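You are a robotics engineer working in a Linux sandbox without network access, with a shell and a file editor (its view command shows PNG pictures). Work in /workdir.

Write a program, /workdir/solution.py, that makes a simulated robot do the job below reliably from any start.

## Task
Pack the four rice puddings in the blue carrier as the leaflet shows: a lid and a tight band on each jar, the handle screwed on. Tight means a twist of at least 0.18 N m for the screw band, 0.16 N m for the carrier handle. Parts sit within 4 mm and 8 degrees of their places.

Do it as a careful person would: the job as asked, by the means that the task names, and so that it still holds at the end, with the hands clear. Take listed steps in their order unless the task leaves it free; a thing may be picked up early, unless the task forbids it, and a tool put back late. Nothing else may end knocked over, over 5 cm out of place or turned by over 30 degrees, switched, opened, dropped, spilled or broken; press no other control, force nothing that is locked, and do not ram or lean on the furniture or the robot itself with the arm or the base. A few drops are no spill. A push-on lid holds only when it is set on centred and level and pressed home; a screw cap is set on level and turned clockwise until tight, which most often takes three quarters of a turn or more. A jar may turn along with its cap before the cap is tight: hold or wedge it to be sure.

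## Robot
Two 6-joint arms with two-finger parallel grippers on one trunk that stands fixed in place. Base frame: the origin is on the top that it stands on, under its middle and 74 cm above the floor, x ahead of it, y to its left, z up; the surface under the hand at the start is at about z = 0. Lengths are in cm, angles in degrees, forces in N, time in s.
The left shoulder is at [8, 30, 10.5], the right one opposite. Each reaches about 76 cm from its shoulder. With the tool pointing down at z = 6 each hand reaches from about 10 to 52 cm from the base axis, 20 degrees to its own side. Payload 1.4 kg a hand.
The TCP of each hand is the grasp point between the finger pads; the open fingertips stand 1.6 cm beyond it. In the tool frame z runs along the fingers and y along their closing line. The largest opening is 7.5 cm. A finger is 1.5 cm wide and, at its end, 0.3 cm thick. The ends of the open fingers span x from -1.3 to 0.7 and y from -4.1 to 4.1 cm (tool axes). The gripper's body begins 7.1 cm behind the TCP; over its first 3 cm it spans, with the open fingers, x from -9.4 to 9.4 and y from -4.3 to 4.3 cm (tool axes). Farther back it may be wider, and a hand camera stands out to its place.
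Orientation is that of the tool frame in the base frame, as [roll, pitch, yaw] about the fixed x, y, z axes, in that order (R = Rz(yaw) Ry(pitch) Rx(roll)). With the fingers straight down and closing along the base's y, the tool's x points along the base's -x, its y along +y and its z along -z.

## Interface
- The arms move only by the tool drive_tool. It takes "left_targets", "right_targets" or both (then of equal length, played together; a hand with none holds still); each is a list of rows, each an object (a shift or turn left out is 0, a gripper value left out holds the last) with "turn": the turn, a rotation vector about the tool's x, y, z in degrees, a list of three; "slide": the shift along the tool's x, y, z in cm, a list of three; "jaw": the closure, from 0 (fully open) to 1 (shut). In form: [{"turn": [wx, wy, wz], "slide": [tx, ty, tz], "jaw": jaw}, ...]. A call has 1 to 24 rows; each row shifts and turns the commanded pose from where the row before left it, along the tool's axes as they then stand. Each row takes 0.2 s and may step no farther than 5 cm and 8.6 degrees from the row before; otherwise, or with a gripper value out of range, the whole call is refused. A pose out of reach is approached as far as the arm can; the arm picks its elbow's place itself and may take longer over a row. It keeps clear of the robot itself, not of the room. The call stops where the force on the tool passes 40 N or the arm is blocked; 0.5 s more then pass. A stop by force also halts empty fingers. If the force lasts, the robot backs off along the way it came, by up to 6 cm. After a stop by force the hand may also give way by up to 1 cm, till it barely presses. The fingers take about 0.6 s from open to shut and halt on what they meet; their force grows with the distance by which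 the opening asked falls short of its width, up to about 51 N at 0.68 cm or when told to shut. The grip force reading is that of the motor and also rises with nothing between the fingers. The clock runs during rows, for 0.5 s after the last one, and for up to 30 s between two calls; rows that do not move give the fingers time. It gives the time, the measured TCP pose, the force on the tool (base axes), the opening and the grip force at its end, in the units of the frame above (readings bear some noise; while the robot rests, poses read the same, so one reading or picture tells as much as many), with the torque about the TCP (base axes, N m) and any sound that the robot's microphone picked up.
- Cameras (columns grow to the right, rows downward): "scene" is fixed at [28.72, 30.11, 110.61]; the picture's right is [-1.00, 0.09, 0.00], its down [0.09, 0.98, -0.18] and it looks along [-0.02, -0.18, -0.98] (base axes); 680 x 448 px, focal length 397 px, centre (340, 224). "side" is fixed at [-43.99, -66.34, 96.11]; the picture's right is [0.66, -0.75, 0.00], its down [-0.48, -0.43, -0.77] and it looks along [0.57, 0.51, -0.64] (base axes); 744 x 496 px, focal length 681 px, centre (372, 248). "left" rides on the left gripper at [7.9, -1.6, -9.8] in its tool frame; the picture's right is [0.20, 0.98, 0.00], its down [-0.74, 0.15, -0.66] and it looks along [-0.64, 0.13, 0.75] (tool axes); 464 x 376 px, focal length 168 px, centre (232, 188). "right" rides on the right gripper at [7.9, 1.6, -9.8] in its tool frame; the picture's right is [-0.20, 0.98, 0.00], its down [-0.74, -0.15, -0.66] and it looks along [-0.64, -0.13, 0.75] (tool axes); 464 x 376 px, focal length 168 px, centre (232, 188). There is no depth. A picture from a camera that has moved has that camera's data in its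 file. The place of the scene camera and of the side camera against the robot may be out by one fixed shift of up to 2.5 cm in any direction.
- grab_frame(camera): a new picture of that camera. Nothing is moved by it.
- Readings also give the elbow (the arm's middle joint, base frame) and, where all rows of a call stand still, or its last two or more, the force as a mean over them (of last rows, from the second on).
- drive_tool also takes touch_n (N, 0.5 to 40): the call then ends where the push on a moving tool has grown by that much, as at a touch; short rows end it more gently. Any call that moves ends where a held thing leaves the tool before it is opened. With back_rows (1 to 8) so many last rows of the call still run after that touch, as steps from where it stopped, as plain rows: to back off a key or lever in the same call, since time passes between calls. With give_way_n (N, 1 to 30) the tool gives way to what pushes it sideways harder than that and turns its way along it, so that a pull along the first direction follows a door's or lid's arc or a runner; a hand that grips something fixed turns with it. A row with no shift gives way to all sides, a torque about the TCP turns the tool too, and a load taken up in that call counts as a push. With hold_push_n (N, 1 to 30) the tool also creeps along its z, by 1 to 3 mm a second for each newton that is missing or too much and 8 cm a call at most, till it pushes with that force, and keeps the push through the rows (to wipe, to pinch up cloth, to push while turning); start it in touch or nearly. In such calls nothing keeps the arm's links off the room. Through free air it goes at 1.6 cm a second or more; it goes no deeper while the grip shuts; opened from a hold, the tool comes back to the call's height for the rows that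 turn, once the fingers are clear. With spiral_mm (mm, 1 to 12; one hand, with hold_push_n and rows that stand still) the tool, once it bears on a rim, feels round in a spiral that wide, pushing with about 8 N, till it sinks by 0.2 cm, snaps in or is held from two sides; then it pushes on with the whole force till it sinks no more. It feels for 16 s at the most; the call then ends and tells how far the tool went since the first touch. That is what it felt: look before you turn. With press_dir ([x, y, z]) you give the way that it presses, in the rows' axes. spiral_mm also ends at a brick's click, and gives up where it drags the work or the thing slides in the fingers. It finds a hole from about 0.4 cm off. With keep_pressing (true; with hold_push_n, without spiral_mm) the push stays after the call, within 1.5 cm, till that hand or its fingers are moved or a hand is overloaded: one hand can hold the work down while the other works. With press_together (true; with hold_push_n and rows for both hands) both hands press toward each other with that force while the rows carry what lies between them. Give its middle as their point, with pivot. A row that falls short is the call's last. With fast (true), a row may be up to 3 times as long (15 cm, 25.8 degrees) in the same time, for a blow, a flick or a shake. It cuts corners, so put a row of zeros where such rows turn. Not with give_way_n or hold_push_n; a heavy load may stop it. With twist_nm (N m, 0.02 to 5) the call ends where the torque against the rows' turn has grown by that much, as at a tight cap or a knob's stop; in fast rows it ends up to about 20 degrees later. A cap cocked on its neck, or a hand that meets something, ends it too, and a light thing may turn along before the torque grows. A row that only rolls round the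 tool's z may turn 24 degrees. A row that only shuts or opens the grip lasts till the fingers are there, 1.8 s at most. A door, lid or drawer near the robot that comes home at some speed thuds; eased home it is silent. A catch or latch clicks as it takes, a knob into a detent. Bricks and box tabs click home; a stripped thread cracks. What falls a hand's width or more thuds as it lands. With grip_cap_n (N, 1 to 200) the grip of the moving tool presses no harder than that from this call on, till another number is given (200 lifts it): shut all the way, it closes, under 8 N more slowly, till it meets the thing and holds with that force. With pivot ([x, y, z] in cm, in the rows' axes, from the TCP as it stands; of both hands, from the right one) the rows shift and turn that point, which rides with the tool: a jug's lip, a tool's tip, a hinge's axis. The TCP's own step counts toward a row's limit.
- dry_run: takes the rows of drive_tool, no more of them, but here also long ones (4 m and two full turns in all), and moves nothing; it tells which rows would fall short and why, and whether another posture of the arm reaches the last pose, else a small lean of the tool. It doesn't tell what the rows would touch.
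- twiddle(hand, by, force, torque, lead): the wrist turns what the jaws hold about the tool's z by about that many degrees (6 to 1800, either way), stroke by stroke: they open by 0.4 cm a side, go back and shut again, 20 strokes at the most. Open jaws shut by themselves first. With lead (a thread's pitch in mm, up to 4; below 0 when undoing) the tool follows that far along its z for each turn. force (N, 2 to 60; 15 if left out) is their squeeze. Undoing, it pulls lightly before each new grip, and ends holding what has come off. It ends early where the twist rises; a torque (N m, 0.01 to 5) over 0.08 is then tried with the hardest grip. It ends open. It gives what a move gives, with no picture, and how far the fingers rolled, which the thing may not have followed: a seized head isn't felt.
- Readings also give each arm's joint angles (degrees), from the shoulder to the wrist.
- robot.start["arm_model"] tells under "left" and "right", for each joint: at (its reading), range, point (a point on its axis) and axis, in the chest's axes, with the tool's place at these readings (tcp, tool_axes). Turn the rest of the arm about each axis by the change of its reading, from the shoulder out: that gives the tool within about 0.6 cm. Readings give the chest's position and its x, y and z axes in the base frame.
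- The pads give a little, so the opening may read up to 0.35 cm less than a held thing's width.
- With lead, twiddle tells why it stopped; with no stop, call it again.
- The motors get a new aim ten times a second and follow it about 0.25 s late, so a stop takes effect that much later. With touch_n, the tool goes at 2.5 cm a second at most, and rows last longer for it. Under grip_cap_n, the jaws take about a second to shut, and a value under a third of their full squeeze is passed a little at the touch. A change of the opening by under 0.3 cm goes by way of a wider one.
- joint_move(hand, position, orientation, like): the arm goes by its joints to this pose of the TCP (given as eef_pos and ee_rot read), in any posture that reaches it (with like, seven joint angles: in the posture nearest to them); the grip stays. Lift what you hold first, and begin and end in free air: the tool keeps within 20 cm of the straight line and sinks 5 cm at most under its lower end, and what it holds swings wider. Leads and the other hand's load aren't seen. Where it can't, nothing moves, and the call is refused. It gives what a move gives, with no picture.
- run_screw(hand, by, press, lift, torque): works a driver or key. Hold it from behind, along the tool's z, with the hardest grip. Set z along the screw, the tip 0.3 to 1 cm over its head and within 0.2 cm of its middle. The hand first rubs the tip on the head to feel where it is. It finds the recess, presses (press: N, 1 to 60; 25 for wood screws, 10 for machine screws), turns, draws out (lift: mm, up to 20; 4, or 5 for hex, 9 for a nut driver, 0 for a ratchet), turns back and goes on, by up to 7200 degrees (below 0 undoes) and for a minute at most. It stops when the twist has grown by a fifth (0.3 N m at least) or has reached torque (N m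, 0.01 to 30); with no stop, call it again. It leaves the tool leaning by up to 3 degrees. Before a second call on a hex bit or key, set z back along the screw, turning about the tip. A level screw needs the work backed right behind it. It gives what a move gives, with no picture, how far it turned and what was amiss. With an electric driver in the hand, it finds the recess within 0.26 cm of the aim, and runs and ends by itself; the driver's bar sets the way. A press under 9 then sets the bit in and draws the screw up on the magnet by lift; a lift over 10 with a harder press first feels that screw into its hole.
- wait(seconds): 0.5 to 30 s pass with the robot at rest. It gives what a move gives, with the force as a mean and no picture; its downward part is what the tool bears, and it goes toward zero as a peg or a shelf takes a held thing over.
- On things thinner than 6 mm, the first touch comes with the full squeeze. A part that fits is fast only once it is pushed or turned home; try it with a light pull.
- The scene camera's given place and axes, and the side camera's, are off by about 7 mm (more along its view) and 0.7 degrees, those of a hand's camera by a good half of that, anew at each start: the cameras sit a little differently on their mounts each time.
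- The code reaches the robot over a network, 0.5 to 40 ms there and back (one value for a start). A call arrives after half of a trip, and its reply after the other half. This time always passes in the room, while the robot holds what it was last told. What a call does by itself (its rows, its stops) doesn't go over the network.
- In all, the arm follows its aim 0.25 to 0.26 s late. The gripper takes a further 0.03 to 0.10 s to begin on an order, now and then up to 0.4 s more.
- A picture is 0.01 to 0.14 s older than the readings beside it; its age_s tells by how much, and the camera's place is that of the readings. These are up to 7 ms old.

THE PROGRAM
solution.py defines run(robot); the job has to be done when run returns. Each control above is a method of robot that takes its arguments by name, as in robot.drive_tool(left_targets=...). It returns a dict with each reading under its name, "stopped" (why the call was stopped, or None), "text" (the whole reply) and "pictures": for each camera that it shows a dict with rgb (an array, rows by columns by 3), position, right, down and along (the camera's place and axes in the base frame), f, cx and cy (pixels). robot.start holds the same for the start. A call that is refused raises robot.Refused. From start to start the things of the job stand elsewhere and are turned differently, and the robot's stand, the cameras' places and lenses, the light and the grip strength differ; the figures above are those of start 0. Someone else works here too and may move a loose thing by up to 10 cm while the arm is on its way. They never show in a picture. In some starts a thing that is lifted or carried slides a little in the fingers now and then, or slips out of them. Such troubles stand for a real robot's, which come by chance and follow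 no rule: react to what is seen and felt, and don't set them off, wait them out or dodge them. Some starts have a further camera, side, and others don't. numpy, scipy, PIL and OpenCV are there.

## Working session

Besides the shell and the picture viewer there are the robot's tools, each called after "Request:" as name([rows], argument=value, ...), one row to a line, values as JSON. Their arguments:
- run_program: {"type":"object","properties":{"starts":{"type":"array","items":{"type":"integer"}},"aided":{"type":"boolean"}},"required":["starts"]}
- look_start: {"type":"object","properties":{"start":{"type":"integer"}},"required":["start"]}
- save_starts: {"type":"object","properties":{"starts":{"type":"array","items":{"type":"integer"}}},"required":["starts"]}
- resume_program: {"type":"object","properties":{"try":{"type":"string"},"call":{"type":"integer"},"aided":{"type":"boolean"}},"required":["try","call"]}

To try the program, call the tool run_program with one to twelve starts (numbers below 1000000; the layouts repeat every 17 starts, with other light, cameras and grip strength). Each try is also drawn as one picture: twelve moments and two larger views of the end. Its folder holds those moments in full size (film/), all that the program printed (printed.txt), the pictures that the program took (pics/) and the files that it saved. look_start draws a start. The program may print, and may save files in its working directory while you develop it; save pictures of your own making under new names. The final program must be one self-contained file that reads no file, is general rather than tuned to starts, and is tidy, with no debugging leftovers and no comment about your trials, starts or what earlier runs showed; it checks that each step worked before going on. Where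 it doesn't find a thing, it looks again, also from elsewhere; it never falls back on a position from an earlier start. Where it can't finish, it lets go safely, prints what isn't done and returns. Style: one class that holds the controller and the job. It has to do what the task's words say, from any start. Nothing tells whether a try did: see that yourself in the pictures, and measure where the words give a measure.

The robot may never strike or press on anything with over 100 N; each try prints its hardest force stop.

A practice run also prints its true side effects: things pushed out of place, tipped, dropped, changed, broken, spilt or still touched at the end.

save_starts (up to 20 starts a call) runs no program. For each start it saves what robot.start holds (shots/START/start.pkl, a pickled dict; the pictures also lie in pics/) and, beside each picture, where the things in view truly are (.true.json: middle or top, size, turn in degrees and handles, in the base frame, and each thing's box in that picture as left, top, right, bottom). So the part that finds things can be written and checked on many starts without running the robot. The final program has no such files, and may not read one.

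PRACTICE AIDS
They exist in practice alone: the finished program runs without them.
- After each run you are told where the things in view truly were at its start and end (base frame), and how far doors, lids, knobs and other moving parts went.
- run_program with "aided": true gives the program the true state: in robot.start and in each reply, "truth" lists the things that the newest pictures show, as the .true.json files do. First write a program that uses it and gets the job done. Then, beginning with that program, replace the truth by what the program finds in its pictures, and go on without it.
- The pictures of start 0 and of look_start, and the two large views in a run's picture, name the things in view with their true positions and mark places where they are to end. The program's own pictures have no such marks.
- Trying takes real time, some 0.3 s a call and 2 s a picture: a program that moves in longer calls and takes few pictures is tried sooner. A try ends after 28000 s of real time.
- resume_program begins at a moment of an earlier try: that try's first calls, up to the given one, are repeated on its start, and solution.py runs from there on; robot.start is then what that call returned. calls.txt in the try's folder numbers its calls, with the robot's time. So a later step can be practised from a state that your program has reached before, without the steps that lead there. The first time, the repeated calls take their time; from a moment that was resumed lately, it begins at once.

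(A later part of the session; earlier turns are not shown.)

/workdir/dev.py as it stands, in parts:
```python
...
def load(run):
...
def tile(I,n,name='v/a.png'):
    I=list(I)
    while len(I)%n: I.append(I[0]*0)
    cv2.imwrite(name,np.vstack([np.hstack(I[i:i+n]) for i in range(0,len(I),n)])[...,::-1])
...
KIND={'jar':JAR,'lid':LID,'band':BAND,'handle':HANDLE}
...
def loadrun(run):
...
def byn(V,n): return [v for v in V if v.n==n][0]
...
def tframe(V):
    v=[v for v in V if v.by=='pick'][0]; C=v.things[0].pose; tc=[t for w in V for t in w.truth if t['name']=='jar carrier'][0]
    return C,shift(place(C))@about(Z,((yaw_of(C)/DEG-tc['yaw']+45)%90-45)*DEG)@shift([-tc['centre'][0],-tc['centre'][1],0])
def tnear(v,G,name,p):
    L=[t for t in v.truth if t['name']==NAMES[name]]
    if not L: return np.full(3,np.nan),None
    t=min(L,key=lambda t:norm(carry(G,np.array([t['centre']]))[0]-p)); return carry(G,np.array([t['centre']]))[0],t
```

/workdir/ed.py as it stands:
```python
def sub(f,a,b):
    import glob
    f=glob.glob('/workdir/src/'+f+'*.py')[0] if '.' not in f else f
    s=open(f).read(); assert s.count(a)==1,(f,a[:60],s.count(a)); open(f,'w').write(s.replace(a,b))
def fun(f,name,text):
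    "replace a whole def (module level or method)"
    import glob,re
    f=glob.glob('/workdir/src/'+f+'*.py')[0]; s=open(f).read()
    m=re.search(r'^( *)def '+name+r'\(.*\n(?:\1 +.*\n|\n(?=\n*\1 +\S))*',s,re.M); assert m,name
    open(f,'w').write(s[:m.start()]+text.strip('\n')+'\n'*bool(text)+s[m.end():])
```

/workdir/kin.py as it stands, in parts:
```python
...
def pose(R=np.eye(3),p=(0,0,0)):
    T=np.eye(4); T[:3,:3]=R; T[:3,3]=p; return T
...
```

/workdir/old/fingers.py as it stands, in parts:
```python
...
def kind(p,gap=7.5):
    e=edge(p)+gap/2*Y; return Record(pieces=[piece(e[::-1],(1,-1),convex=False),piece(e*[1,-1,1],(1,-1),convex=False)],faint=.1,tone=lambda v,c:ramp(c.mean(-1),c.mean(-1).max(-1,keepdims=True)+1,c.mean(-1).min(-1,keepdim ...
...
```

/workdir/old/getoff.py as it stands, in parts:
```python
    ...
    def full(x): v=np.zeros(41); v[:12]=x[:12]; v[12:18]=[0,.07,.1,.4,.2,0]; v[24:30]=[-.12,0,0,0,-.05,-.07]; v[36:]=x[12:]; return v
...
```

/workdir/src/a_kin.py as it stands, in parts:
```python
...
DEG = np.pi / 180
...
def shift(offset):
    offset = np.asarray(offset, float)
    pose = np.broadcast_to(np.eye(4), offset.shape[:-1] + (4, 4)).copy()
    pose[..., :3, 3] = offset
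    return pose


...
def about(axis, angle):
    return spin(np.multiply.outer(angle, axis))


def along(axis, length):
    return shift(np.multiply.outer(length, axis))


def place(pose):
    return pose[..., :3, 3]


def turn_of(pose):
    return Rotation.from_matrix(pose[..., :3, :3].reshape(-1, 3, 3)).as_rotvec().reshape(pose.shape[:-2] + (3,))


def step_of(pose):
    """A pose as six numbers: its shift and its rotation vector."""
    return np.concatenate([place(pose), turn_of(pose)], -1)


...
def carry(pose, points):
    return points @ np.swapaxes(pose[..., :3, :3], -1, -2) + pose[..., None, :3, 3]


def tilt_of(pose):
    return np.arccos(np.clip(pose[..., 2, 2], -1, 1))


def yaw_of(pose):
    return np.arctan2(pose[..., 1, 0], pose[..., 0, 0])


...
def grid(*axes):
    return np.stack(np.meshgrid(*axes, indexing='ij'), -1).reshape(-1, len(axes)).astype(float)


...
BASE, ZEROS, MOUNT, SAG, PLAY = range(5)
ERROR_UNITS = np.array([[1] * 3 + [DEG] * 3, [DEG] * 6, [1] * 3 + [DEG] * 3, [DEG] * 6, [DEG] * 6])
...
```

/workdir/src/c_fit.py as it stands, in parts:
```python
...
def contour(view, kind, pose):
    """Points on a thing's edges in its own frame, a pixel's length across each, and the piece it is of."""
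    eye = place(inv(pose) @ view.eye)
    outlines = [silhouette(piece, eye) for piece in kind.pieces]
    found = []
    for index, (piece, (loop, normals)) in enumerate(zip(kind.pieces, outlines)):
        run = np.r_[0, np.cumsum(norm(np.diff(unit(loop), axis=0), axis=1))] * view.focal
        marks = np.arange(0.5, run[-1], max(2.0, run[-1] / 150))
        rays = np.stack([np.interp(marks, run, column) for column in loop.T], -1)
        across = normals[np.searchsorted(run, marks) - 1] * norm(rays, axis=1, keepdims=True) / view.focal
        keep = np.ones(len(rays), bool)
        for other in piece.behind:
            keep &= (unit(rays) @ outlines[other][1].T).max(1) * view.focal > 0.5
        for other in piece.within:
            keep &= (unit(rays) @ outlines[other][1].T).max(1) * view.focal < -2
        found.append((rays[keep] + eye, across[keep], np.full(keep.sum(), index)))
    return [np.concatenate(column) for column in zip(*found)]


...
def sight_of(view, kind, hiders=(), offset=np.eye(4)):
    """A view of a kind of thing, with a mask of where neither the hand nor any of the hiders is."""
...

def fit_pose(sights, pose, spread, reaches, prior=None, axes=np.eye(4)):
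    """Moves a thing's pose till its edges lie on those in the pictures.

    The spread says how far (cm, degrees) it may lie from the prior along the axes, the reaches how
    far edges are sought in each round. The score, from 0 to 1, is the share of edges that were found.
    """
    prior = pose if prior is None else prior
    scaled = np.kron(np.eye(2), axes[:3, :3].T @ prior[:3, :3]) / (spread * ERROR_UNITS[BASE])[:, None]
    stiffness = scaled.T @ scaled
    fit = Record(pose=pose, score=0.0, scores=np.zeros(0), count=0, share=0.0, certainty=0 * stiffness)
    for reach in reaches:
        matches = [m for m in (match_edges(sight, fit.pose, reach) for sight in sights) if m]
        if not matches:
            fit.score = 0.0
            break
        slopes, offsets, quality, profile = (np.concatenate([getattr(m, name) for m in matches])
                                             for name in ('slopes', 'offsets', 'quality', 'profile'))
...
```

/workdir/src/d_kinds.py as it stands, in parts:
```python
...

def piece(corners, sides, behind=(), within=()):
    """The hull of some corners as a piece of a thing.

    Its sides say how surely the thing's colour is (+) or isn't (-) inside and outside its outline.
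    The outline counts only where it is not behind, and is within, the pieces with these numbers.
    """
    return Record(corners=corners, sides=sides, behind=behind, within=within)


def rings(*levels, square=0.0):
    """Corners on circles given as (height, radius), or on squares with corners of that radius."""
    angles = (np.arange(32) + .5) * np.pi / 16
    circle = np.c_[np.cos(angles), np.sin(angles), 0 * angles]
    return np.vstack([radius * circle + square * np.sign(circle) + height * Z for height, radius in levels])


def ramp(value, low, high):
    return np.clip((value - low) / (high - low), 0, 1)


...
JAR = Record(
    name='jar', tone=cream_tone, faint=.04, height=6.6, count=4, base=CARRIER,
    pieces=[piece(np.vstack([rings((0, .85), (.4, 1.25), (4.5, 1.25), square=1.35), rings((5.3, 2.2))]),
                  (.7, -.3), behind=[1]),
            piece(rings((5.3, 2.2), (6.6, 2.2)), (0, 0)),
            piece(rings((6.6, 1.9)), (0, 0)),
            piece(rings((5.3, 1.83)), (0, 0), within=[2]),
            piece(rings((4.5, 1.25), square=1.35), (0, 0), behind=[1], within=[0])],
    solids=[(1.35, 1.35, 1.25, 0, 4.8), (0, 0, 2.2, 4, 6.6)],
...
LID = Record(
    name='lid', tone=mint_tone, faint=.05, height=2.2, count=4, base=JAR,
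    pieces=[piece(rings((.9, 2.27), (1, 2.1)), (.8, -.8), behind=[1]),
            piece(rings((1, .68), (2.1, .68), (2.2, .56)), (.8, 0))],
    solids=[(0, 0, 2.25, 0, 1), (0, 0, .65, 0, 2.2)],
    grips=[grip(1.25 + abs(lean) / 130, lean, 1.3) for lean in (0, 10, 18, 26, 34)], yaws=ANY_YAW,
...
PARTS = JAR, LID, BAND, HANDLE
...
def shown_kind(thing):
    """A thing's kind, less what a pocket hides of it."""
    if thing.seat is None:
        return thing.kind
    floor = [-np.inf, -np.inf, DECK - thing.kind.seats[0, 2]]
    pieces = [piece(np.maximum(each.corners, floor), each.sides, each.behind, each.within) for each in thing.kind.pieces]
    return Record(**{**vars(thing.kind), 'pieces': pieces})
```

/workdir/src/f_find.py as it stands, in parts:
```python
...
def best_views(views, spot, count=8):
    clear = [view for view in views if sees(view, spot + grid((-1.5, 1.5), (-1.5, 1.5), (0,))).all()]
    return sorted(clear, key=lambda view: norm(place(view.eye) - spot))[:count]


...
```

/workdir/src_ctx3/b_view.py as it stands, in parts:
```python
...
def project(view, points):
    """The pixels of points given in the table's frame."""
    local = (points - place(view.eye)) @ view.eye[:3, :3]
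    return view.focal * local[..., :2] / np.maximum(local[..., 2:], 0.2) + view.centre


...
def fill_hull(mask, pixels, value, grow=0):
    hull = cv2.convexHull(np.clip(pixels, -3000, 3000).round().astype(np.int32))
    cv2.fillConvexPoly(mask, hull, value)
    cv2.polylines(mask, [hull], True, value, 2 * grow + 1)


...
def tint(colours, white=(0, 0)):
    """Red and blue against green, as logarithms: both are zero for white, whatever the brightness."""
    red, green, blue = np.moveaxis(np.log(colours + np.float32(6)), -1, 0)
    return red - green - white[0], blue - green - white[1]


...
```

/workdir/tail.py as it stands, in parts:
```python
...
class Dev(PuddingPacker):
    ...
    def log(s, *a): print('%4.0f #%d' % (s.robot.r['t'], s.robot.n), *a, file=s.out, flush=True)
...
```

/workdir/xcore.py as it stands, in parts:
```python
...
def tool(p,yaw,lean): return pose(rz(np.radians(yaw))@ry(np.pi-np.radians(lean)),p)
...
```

View /workdir/v/a.png

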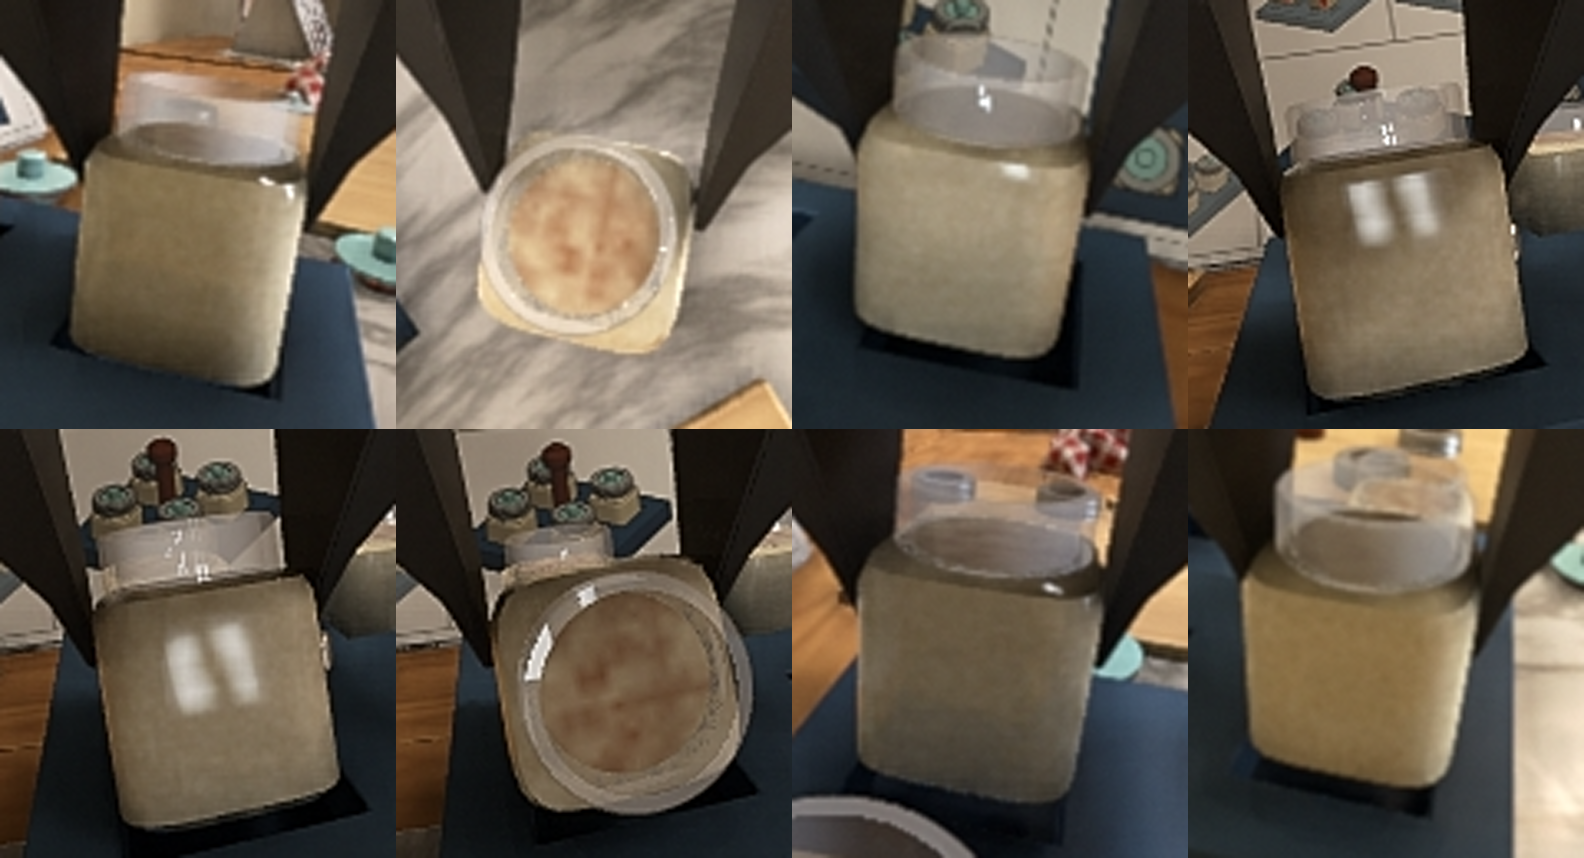

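View /workdir/v/b.png

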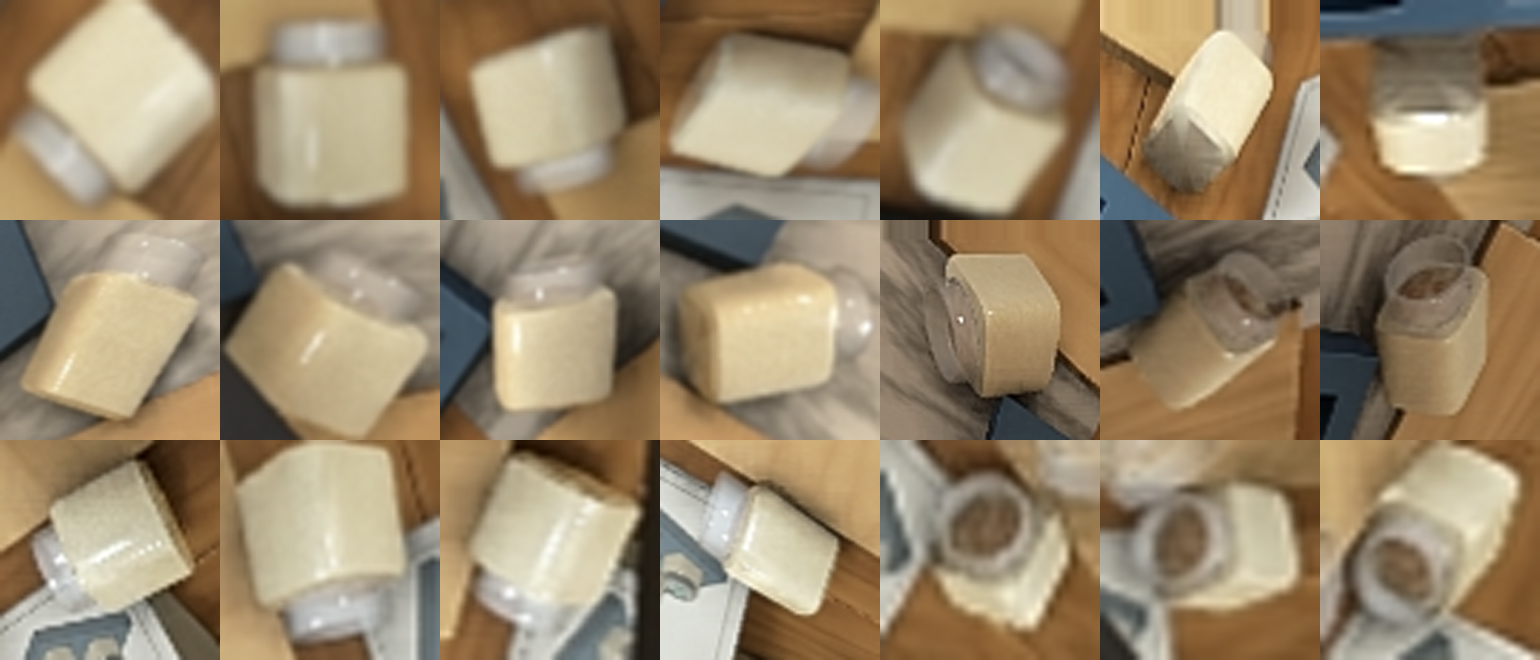

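```bash
cd /workdir && cat > e3.py <<'E'
from ed import *
sub('c_',"prior=None, axes=np.eye(4)):","prior=None, pivot=None):")
sub('c_',"it may lie from the prior along the axes, the reaches how\n    far edges are sought in each round. The score, from 0 to 1, is the share of edges that were found.","it may lie from the prior, in the table's axes or at a\n    pivot's; the reaches say how far edges are sought in each round. The score, from 0 to 1, is the\n    share of edges that were found.")
sub('c_',"    scaled = np.kron(np.eye(2), axes[:3, :3].T @ prior[:3, :3]) / (spread * ERROR_UNITS[BASE])[:, None]\n",
"""    local = inv(shift(place(prior)) if pivot is None else pivot) @ prior
    turn = local[:3, :3]
    scaled = np.block([[turn, np.cross(place(local), turn.T).T], [0 * turn, turn]]) / (spread * ERROR_UNITS[BASE])[:, None]
""")
E
python e3.py; cat > t19.py <<'E'
from dev import *
import re
R=[]
for run in sys.argv[1:]:
    run=run[5:]; A,V=loadrun(run); C0,G=tframe(V)
    for l in open(f'runs/{run}/log.txt'):
        if 'PICK' in l: w=l.split('PICK')[1].split(); k=KIND[w[0]]; lean=int(w[3]); i=0
        if ' hold ' in l and 'TRUE' in l:
            v=byn(V,int(re.search(r'#(\d+)',l).group(1))); p,t=tnear(v,G,k.name,place(v.tool))
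            g=min([g for g in k.grips if g.lean==lean],key=lambda g:norm(place(v.tool@inv(g.pose)@along(Z,k.height/2))-p))
            v.things=None; R.append(dict(run=run,v=v,k=k.name,g=g.pose,lean=lean,i=i,p=p,tilt=t['tilt'])); i+=1
pickle.dump(R,open('holds.pkl','wb'))
for r in R:
    k=KIND[r['k']]; N=r['v'].tool@inv(r['g']); d=place(inv(N)@shift(r['p']))-k.height/2*Z
    if r['i']==0 and (k is JAR or norm(d)>.6): print(r['run'][9:],r['v'].n,r['k'],r['lean'],d,'%.0f %d'%(tilt_of(N)/DEG,r['tilt']),end=' | ')
E
python t19.py runs/013_start*
```

```text
0 91 jar 20 [ 0.09 -0.14  0.18] 1 1 | 0 111 jar 20 [ 0.07 -0.21  0.04] 1 2 | 0 130 jar 20 [ 0.14 -0.06 -0.27] 1 0 | 0 150 jar 20 [-0.09 -0.11 -0.09] 1 2 | 0 579 handle 72 [ 0.49 -0.2   0.41] 1 3 | 1 92 jar 28 [ 0.2  -0.08  0.02] 1 1 | 1 113 jar 20 [-0.38 -0.03  0.29] 1 2 | 1 134 jar 36 [ 0.32 -0.14 -0.92] 2 3 | 1 167 jar -30 [-0.68  0.11 -2.41] 1 1 | 1 269 jar 28 [-0.06 -0.01 -0.24] 1 2 | 11 91 jar 20 [-0.14  0.   -0.21] 1 2 | 11 113 jar 20 [-0.18  0.08  0.04] 1 1 | 11 132 jar 20 [-0.13  0.07 -0.01] 1 1 | 11 151 jar 10 [-0.14 -0.16 -0.01] 1 0 | 12 92 jar 28 [-0.11  0.14 -0.32] 2 2 | 12 112 jar 20 [-0.09  0.14 -0.1 ] 1 1 | 12 131 jar 20 [-0.24 -0.1  -0.04] 1 2 | 12 153 jar 45 [-0.1  -0.09 -0.85] 1 5 | 12 292 jar 36 [-0.95 -0.12 -1.11] 1 74 | 12 609 lid 34 [-0.63  0.02  0.3 ] 1 1 | 13 93 jar 28 [-0.   -0.2  -0.12] 1 2 | 13 114 jar 28 [ 0.01 -0.    0.03] 2 2 | 13 133 jar 20 [-0.2  -0.16 -0.06] 1 2 | 13 187 jar 20 [-0.28 -0.16  0.11] 1 1 | 13 241 jar 20 [-0.2  -0.09  0.08] 1 1 | 14 91 jar 28 [ 0.11 -0.18  0.08] 1 2 | 14 113 jar 28 [-0.19 -0.1   0.15] 1 1 | 14 133 jar 20 [-0.27 -0.13 -0.02] 0 2 | 14 155 jar 28 [ 0.19 -0.14  0.04] 1 2 | 15 92 jar 20 [-0.23 -0.28  0.02] 1 1 | 15 110 jar 20 [-0.07 -0.08 -0.04] 1 1 | 15 130 jar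 36 [ 0.21  0.05 -0.13] 2 1 | 16 94 jar 20 [ 0.29 -0.14  0.13] 1 1 | 16 114 jar 20 [ 0.13 -0.16  0.19] 1 1 | 16 132 jar 20 [ 0.07 -0.09 -0.37] 1 2 | 16 151 jar 20 [0.05 0.11 0.05] 0 2 | 2 91 jar 20 [-0.01 -0.03 -0.12] 2 1 | 2 156 jar 20 [-0.22 -0.14  0.15] 2 2 | 2 178 jar 20 [-0.21  0.02  0.15] 1 1 | 3 91 jar 20 [-0.12 -0.02 -0.25] 1 1 | 3 113 jar 28 [ 0.27  0.03 -0.23] 1 2 | 3 134 jar 20 [ 0.   -0.   -0.04] 2 3 | 3 155 jar 20 [0.12 0.02 0.21] 1 1 | 3 227 lid 34 [-0.34 -0.01  0.51] 0 1 | 5 91 jar 20 [-0.09 -0.06 -0.36] 1 1 | 5 155 jar 20 [-0.5  -0.09 -0.07] 1 1 | 5 176 jar 20 [-0.58 -0.1   0.17] 1 2 | 5 209 jar -40 [-0.19  0.02  0.07] 2 4 | 7 93 jar 20 [-0.06  0.05 -0.14] 1 1 | 7 112 jar 20 [-0.16  0.06  0.14] 1 2 | 7 134 jar 20 [-0.22 -0.13  0.17] 1 1 | 7 156 jar 20 [-0.01 -0.02  0.13] 1 1 | 
```

```bash
cd /workdir && cat > e4.py <<'E'
from ed import *
sub('d_',"def piece(corners, sides, behind=(), within=()):","def piece(corners, sides, behind=(), within=(), facing=-np.inf):")
sub('d_',"the pieces with these numbers.\n","the pieces with these numbers,\n    and for an eye that is higher than facing.\n")
sub('d_',"behind=behind, within=within)","behind=behind, within=within, facing=facing)")
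sub('d_',"[piece(np.maximum(each.corners, floor), each.sides, each.behind, each.within) for each in thing.kind.pieces]","[Record(**{**vars(each), 'corners': np.maximum(each.corners, floor)}) for each in thing.kind.pieces]")
sub('c_',"keep = np.ones(len(rays), bool)","keep = np.full(len(rays), eye[2] > piece.facing)")
E
python e4.py; cat > t20.py <<'E'
from dev import *
R=pickle.load(open('holds.pkl','rb'))
def fit_hold(v,k,g,pen=(.01,.001),piv=(0,-8,8,-17,17),sp=(.4,.1,.4,1.5,4,4)):
    S=[sight_of(v,k)]; pads=v.tool@shift([0,0,.8]); N=v.tool@inv(g); frame=shift(place(pads)-place(N))@N; F=[]
    for s in (0,.6,1.2,1.8,2.4):
        for a in piv:
            if s>k.height/2: continue
            P=along(Z,-s)@frame@about(Y,a*DEG)@inv(frame)@N
            f=fit_pose(S,P,sp,(7,4,3,2,1.2,1),pivot=frame); d=step_of(inv(frame)@f.pose@inv(N)@frame); f.d=d; f.v=f.score-pen[0]*norm(d[:3])-pen[1]*abs(d[4])/DEG; F.append(f)
    return F
def bench(k,show=True,**kw):
    E=[];bad=[]
    for r in R:
        if r['k']!=k.name or r['tilt']>60: continue
        F=fit_hold(r['v'],k,r['g'],**kw); f=max(F,key=lambda f:f.v); err=lambda f:place(inv(f.pose)@shift(r['p']))-k.height/2*Z
        wrong=[g.score for g in F if norm(err(g))>.7 or abs(tilt_of(g.pose)/DEG-r['tilt'])>6]
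        e=np.r_[err(f),tilt_of(f.pose)/DEG-r['tilt'],f.score,f.score-max(wrong+[0])]; E.append(e); r['f']=f
        if norm(e[:3])>.45 or abs(e[3])>4:
            bad.append(r)
            if show: print('   ',r['run'],r['v'].n,r['lean'],r['i'],e)
    E=np.array(E); print(k.name,len(E),'bad',len(bad),'med',np.median(E,0),'sd',E.std(0),'min',E[:,4:].min(0),'p10',np.percentile(E[:,5],10).round(2)); return bad
if __name__=='__main__':
    for k in PARTS: bench(k)
    body=JAR.pieces[0].corners
    JAR.pieces=[piece(body,(.7,-.3)),piece(rings((5.3,2.2),(6.6,2.2)),(0,0),behind=[0]),piece(rings((6.6,1.9)),(0,0),facing=6.6),piece(rings((5.3,1.83)),(0,0),within=[2],facing=6.6),piece(rings((5.3,2.2),(6.6,2.2)),(0,0),within=[0],facing=5.3),piece(rings((4.5,1.25),square=1.35),(0,0),behind=[1],within=[0],facing=4.5)]
    bench(JAR)
E
time python t20.py
```

```text
    013_start1 134 36 0 [ 0.62 -0.15 -0.65  1.66  0.66  0.  ]
    013_start12 153 45 0 [ 0.16 -0.07 -1.17 -1.53  0.69  0.  ]
    013_start14 155 28 0 [-0.22 -0.21  0.51  3.04  0.66  0.  ]
jar 61 bad 3 med [ 0.07 -0.04  0.   -0.43  0.69  0.08] sd [0.14 0.1  0.2  1.14 0.07 0.04] min [ 0.5  -0.01] p10 0.01
    013_start1 293 18 0 [-0.38 -0.07  0.3   8.05  0.71  0.  ]
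    013_start1 301 18 1 [-0.05 -0.09  0.19  6.94  0.73  0.  ]
    013_start1 315 18 3 [-0.42 -0.02  0.25  3.23  0.76  0.06]
    013_start1 427 18 0 [-0.27 -0.01  0.16  6.53  0.81  0.  ]
    013_start11 215 18 3 [-0.11 -0.05  0.13  5.67  0.78  0.13]
    013_start12 422 18 0 [-0.27 -0.06  0.18  7.63  0.82  0.  ]
    013_start12 457 26 0 [-0.26  0.08  0.09  7.51  0.82  0.  ]
    013_start12 609 34 0 [-0.64  0.05  0.44  6.    0.73  0.  ]
    013_start12 618 34 1 [-0.71 -0.06  0.74 -1.11  0.72  0.  ]
    013_start12 627 34 2 [-0.8   0.04  0.7   2.44  0.68  0.  ]
    013_start12 636 34 3 [-0.38  0.1   0.61 -0.32  0.7   0.  ]
    013_start12 647 34 4 [-0.61 -0.18  0.56 -1.09  0.77  0.  ]
    013_start12 702 18 0 [-0.17 -0.01  0.1   7.15  0.86  0.  ]
    013_start12 718 18 2 [-0.25 -0.11  0.36 -5.77  0.75  0.07]
    013_start12 727 18 3 [-0.06 -0.04  0.46 -4.78  0.75  0.06]
    013_start15 598 34 0 [-0.36  0.06  0.21  7.31  0.8   0.  ]
    013_start15 616 34 2 [-0.15  0.11  0.27 -4.46  0.84  0.1 ]
    013_start15 636 34 4 [-0.19 -0.    0.02 -5.86  0.88  0.2 ]
    013_start15 706 18 2 [-0.09  0.18  0.43 -2.85  0.75  0.02]
    013_start15 715 18 3 [ 0.05  0.12  0.49 -2.75  0.76  0.06]
    013_start16 188 18 0 [-0.43  0.16  0.27 -0.87  0.9   0.07]
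    013_start3 227 34 0 [-0.36 -0.02  0.5  -0.46  0.72  0.04]
    013_start5 269 18 0 [-0.19 -0.07  0.11  5.91  0.78  0.11]
    013_start5 287 34 0 [-0.34 -0.03  0.16  7.36  0.74  0.  ]
    013_start5 307 34 0 [-0.61  0.17  0.29  7.77  0.74  0.  ]
    013_start7 192 34 0 [-0.44  0.02  0.16  5.2   0.79  0.05]
lid 78 bad 26 med [-0.09 -0.01  0.13 -0.34  0.81  0.07] sd [0.22 0.08 0.19 3.39 0.06 0.08] min [ 0.64 -0.  ] p10 0.0
    013_start11 355 26 0 [ 0.11  0.09  1.3  -0.3   0.59  0.  ]
band 68 bad 1 med [-0.07 -0.02  0.07 -0.15  0.78  0.22] sd [0.1  0.09 0.17 0.57 0.06 0.07] min [0.59 0.  ] p10 0.13
handle 19 bad 0 med [-0.03  0.02  0.08 -0.29  0.83  0.19] sd [0.13 0.08 0.09 0.76 0.07 0.06] min [0.6  0.08] p10 0.13
    013_start12 163 45 1 [-0.32 -0.11  0.07  5.53  0.64  0.01]
    013_start14 155 28 0 [-0.22 -0.21  0.52  3.29  0.62  0.04]
jar 61 bad 2 med [ 0.06 -0.04  0.02 -0.36  0.64  0.08] sd [0.13 0.1  0.11 1.34 0.07 0.04] min [ 0.45 -0.01] p10 0.03
real	1m37.422s
user	1m31.307s
sys	0m0.767s
```

```bash
cd /workdir && cat > t21.py <<'E'
from t20 import *
I=[]
for s,n in ((1,293),(12,609),(12,618),(15,598),(16,188),(3,227),(5,307),(15,706)):
    r=[r for r in R if r['run']==f'013_start{s}' and r['v'].n==n][0]; v=r['v']; k=KIND[r['k']]
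    I.append(big(v,k,shift(r['p']-k.height/2*Z),72,396,norm_=99.5)); print(r['tilt'],r['lean'])
tile(I,4)
E
python t21.py
```

```text
0 18
1 34
4 34
0 34
1 18
1 34
0 34
3 18
```

View /workdir/v/a.png

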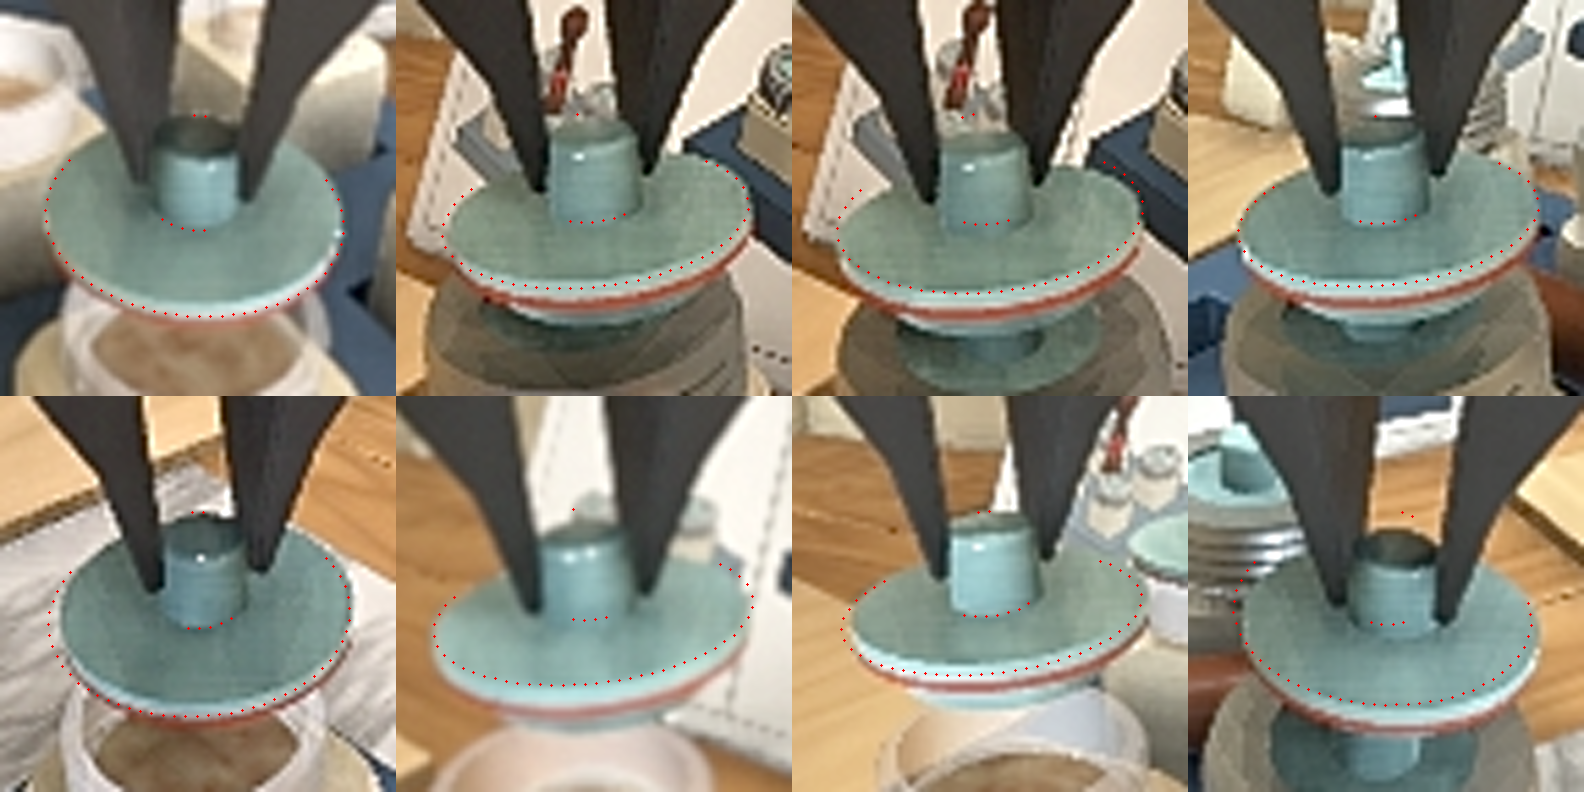

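```bash
cd /workdir && cat > t22.py <<'E'
from t20 import *
from scipy.optimize import minimize
L=[r for r in R if r['k']=='lid' and r['tilt']<=2]
for r in L: r['S']=[sight_of(r['v'],LID)]
def setp(p,extra=True):
    LID.pieces=[piece(rings((p[0],p[1]),(.92,p[1]),(1,p[2])),(.8,-.8),behind=[1]),piece(rings((1,p[3]),(p[4]-.1,p[5]),(p[4],p[5]-.12)),(.8,0))]
def ev(show=False):
    E=[]
    for r in L:
        P=shift(r['p']-1.1*Z)@about(Z,yaw_of(r['v'].tool@inv(r['g'])))
        f=fit_pose(r['S'],P,(.4,.3,.4,1.5,2,4),(4,3,2,1.2,1,1),pivot=P@along(Z,1.6)); E.append(np.r_[place(inv(f.pose)@shift(r['p']))-1.1*Z,turn_of(inv(P)@f.pose)[1]/DEG,f.score,r['lean']])
    E=np.array(E)
    if show:
        for l in (10,18,26,34):
            if (E[:,5]==l).any(): print(l,(E[:,5]==l).sum(),E[E[:,5]==l].mean(0),E[E[:,5]==l].std(0))
    return E
ev(True)
for p in ([.75,2.25,2.15,.68,2.2,.68],[.7,2.25,2.15,.7,2.15,.62],[.65,2.25,2.15,.7,2.15,.62],[.7,2.22,2.12,.7,2.15,.62],[.7,2.2,2.1,.7,2.1,.62]):
    setp(p); print(p); ev(True)
E
python t22.py
```

```text
18 28 [ 0.04  0.01 -0.01 -0.15  0.85 18.  ] [0.08 0.07 0.06 0.13 0.03 0.  ]
26 5 [ 0.1  -0.01  0.04 -0.3   0.79 26.  ] [0.02 0.07 0.04 0.11 0.07 0.  ]
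34 12 [ 0.1  -0.03  0.11 -0.32  0.79 34.  ] [0.03 0.06 0.06 0.11 0.05 0.  ]
[0.75, 2.25, 2.15, 0.68, 2.2, 0.68]
18 28 [-0.01  0.01 -0.04  0.02  0.87 18.  ] [0.05 0.07 0.05 0.07 0.03 0.  ]
26 5 [ 0.01 -0.03  0.01  0.03  0.82 26.  ] [0.03 0.08 0.04 0.07 0.08 0.  ]
34 12 [ 0.03 -0.02  0.03 -0.01  0.86 34.  ] [0.04 0.07 0.06 0.14 0.04 0.  ]
[0.7, 2.25, 2.15, 0.7, 2.15, 0.62]
18 28 [-0.05  0.01 -0.06  0.07  0.87 18.  ] [0.07 0.08 0.06 0.06 0.05 0.  ]
26 5 [-0.03 -0.03 -0.    0.13  0.81 26.  ] [0.02 0.09 0.06 0.12 0.07 0.  ]
34 12 [-0.   -0.01  0.    0.11  0.86 34.  ] [0.05 0.07 0.05 0.14 0.03 0.  ]
[0.65, 2.25, 2.15, 0.7, 2.15, 0.62]
18 28 [-0.09  0.   -0.07  0.13  0.86 18.  ] [0.07 0.08 0.07 0.06 0.04 0.  ]
26 5 [-0.06 -0.03 -0.03  0.14  0.79 26.  ] [0.03 0.08 0.05 0.09 0.08 0.  ]
34 12 [-0.04 -0.01 -0.02  0.18  0.84 34.  ] [0.05 0.07 0.05 0.16 0.04 0.  ]
[0.7, 2.22, 2.12, 0.7, 2.15, 0.62]
18 28 [ 0.01  0.02 -0.09  0.03  0.86 18.  ] [0.07 0.07 0.06 0.07 0.05 0.  ]
26 5 [ 0.02 -0.03 -0.02  0.07  0.81 26.  ] [0.03 0.08 0.04 0.05 0.08 0.  ]
34 12 [ 0.05 -0.02 -0.02  0.02  0.85 34.  ] [0.04 0.06 0.05 0.13 0.04 0.  ]
[0.7, 2.2, 2.1, 0.7, 2.1, 0.62]
18 28 [ 0.03  0.02 -0.1  -0.02  0.83 18.  ] [0.08 0.07 0.05 0.07 0.05 0.  ]
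26 5 [ 0.04 -0.02 -0.03  0.01  0.79 26.  ] [0.04 0.07 0.04 0.03 0.08 0.  ]
34 12 [ 0.06 -0.02 -0.01 -0.01  0.83 34.  ] [0.04 0.06 0.06 0.12 0.05 0.  ]
```

```bash
cd /workdir && cat > e5.py <<'E'
from ed import *
sub('d_',"rings((.9, 2.27), (1, 2.1))","rings((.75, 2.25), (.92, 2.25), (1, 2.15))")
sub('d_',"rings((1, .68), (2.1, .68), (2.2, .56))","rings((1, .69), (2.1, .64), (2.2, .52))")
sub('d_',"""                  (.7, -.3), behind=[1]),
            piece(rings((5.3, 2.2), (6.6, 2.2)), (0, 0)),
            piece(rings((6.6, 1.9)), (0, 0)),
            piece(rings((5.3, 1.83)), (0, 0), within=[2]),
            piece(rings((4.5, 1.25), square=1.35), (0, 0), behind=[1], within=[0])],""",
"""                  (.7, -.3)),
            piece(rings((5.3, 2.2), (6.6, 2.2)), (0, 0), behind=[0]),
            piece(rings((5.3, 2.2), (6.6, 2.2)), (0, 0), within=[0], facing=5.3),
            piece(rings((6.6, 1.9)), (0, 0), facing=6.6),
            piece(rings((5.3, 1.83)), (0, 0), within=[3], facing=6.6),
            piece(rings((4.5, 1.25), square=1.35), (0, 0), behind=[1], within=[0], facing=4.5)],""")
E
python e5.py; cat > t23.py <<'E'
from t20 import *
I=[]
for s,n in ((14,155),(12,153),(12,163),(1,134),(13,133),(0,91),(5,209),(16,94)):
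    r=[r for r in R if r['run']==f'013_start{s}' and r['v'].n==n][0]; v=r['v']; k=JAR
    N=v.tool@inv(r['g']); P=shift(r['p']-place(N@along(Z,3.3)))@N
    f=fit_pose([sight_of(v,k)],P,(.1,.15,.1,1.5,3,4),(4,3,2,1.2,1,1),pivot=P@along(Z,3.3))
    I.append(big(v,k,f.pose,110,396,norm_=98)); u=project(v,carry(f.pose,grid((-1,1),(-1,1),(1,2,3)))).round().astype(int)
    print('%.2f'%f.score,np.array(tint(v.image[u[:,1],u[:,0]].mean(0),v.arm.white)),v.image[u[:,1],u[:,0]].mean(0),r['tilt'],tilt_of(f.pose)/DEG)
tile(I,4)
E
python t23.py
```

```text
0.59 [ 0.1  -0.24] [99.5  86.   64.92] 2 7.980346532703763
0.59 [ 0.05 -0.11] [133.83 118.    94.75] 5 1.0354714521823327
0.60 [ 0.04 -0.11] [121.   107.33  86.33] 6 2.4428465580583185
0.56 [ 0.1  -0.26] [124.17 106.83  76.33] 3 1.1903083598873703
0.54 [ 0.16 -0.36] [133.75 108.42  67.83] 2 1.2723390890259336
0.55 [ 0.1  -0.22] [136.33 121.58  92.92] 1 0.43209113962293955
0.73 [ 0.15 -0.23] [202.17 169.67 129.58] 4 2.5510746739685772
0.45 [ 0.13 -0.28] [93.33 76.75 53.67] 1 1.7188390370569013
```

View /workdir/v/a.png

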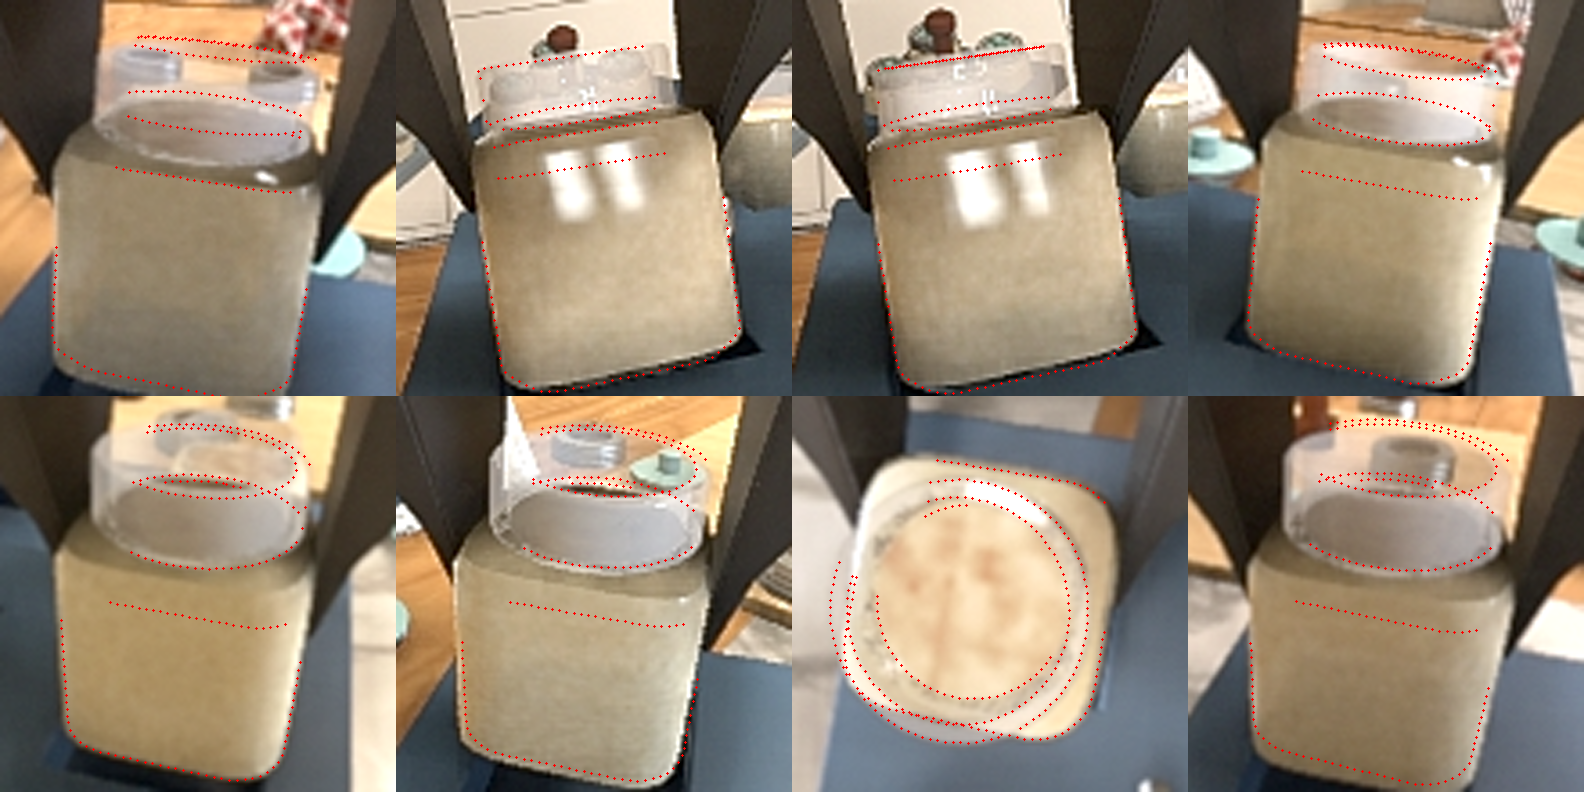

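```bash
cd /workdir && cat > t24.py <<'E'
from t20 import *
L=[r for r in R if r['k']=='jar' and r['tilt']<=2][::2]
def held_sight(v,k,pose):
    s=sight_of(v,k); c=carry(pose,np.vstack([p.corners for p in k.pieces])); fill_hull(s.mask,project(v,c[carry(inv(v.tool),c)[:,0]>.7]),1,grow=3); return s
D=[]
for r in L:
    v=r['v']; N=v.tool@inv(r['g']); P=shift(r['p']-place(N@along(Z,3.3)))@N; D.append(('hand',[held_sight(v,JAR,P)],P,r['p'],(.4,.2,.4,1.5,3,4)))
for s in (0,1,2,3,5,7,11,12,13,14,15,16):
    A,V=loadrun(f'013_start{s}'); C0,G=tframe(V); W=V[:46]
    for v in [v for v in V if v.by=='pick'][:2]:
        p,t=tnear(v,G,'jar',place(v.tool))
        if t['tilt']>0: continue
        P=shift(p-3.3*Z)@about(Z,t['yaw']*DEG+yaw_of(G))
        D.append(('pick',[sight_of(v,JAR)],P,p,(1,1,.08,.5,.5,10)))
        if len(D)%2: D.append(('tour',[sight_of(w,JAR) for w in best_views(W,p,5)],P,p,(1,1,.5,5,5,10)))
def setp(p):
    half,rc,ch,cr,jz,jr,top,ri,pz,pr=p; sq=half-rc
    JAR.pieces=[piece(np.vstack([rings((0,rc-ch),(ch,rc),(cr,rc),square=sq),rings((jz,jr))]),(.7,-.3)),piece(rings((jz,jr),(top,jr)),(0,0),behind=[0]),piece(rings((jz,jr),(top,jr)),(0,0),within=[0],facing=5.3),piece(rings((top,ri)),(0,0),facing=6.6),piece(rings((pz,pr)),(0,0),within=[3],facing=6.6),piece(rings((cr,rc),square=sq),(0,0),behind=[1],within=[0],facing=5)]
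def ev(show=False):
    E=[]
    for g,S,P,p,sp in D:
        f=fit_pose(S,P,sp,(2.5,1.5,1,1),pivot=P@along(Z,3.3)); E.append(np.r_[place(inv(f.pose)@shift(p))-3.3*Z,turn_of(inv(P)@f.pose)/DEG,f.score])
    E=np.array(E); G=np.array([d[0] for d in D])
    if show:
        for g in ('hand','pick','tour'): print('  ',g,(G==g).sum(),E[G==g].mean(0),E[G==g].std(0))
    return E[:,6].mean()-.3*abs(E[G=='hand',0].mean())-.3*abs(E[:,2].mean())
if __name__=='__main__':
  print(ev(True))
  JAR.tone=lambda red,blue: ramp(blue,-.05,-.1)*ramp(blue,-.45,-.33)*ramp(red,-.03,.02)*ramp(red,.26,.19)
  print(ev(True))
  p=np.array([2.6,1.2,.3,4.95,5.25,2.2,6.6,1.9,5.3,1.83]); setp(p); best=ev(True); print(best)
  for it in range(2):
    for i,st in enumerate([.03,.1,.1,.08,.06,.04,.06,.05,.1,.05]):
        for sg in (1,-1):
            ok=False
            while True:
                q=p.copy(); q[i]+=sg*st; setp(q); e=ev()
                if e>best+.0005: best,p,ok=e,q,True
                else: break
            if ok: break
    setp(p); print(p,ev(True))
E
time python t24.py
```

```text
   hand 26 [ 0.08 -0.03 -0.   -0.02  0.31 -0.13  0.56] [0.07 0.05 0.06 0.26 0.72 0.69 0.07]
   pick 18 [-0.04  0.   -0.   -0.    0.01 -0.53  0.64] [0.09 0.1  0.02 0.04 0.06 1.13 0.08]
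   tour 18 [-0.07 -0.   -0.    0.3  -0.43 -0.05  0.68] [0.12 0.09 0.08 1.05 0.71 0.85 0.05]
0.5957222246476584
   hand 26 [ 0.07 -0.03 -0.   -0.02  0.31 -0.13  0.6 ] [0.07 0.06 0.07 0.25 0.7  0.76 0.07]
   pick 18 [-0.03  0.   -0.    0.    0.02 -0.51  0.64] [0.08 0.1  0.02 0.04 0.06 1.08 0.07]
   tour 18 [-0.07 -0.01 -0.    0.29 -0.28 -0.03  0.68] [0.12 0.09 0.08 1.04 0.49 0.74 0.04]
0.6122899852519705
   hand 26 [ 0.03 -0.03  0.   -0.05  0.63  0.08  0.64] [0.1  0.06 0.06 0.2  1.01 0.7  0.07]
   pick 18 [-0.04  0.    0.01  0.    0.   -0.42  0.64] [0.09 0.1  0.02 0.03 0.03 1.3  0.06]
   tour 18 [-0.06 -0.    0.01  0.13  0.12  0.06  0.69] [0.13 0.09 0.1  0.37 0.88 1.54 0.04]
0.6486958930482712
   hand 26 [ 0.01 -0.04  0.01 -0.02  0.32  0.01  0.68] [0.07 0.06 0.06 0.26 0.81 0.81 0.07]
   pick 18 [-0.05 -0.01  0.    0.01  0.   -0.13  0.66] [0.09 0.11 0.02 0.03 0.04 1.11 0.07]
   tour 18 [-0.06  0.    0.01  0.4   0.07 -0.17  0.69] [0.12 0.09 0.1  0.92 0.69 1.49 0.04]
[2.6  1.2  0.3  5.11 5.13 2.2  6.6  1.9  5.3  1.78] 0.6759555586794744
   hand 26 [ 0.01 -0.04  0.01 -0.02  0.32  0.01  0.68] [0.07 0.06 0.06 0.26 0.81 0.81 0.07]
   pick 18 [-0.05 -0.01  0.    0.01  0.   -0.13  0.66] [0.09 0.11 0.02 0.03 0.04 1.11 0.07]
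   tour 18 [-0.06  0.    0.01  0.4   0.07 -0.17  0.69] [0.12 0.09 0.1  0.92 0.69 1.49 0.04]
[2.6  1.2  0.3  5.11 5.13 2.2  6.6  1.9  5.3  1.78] 0.6759555586794744
real	0m53.028s
user	0m51.252s
sys	0m1.289s
```

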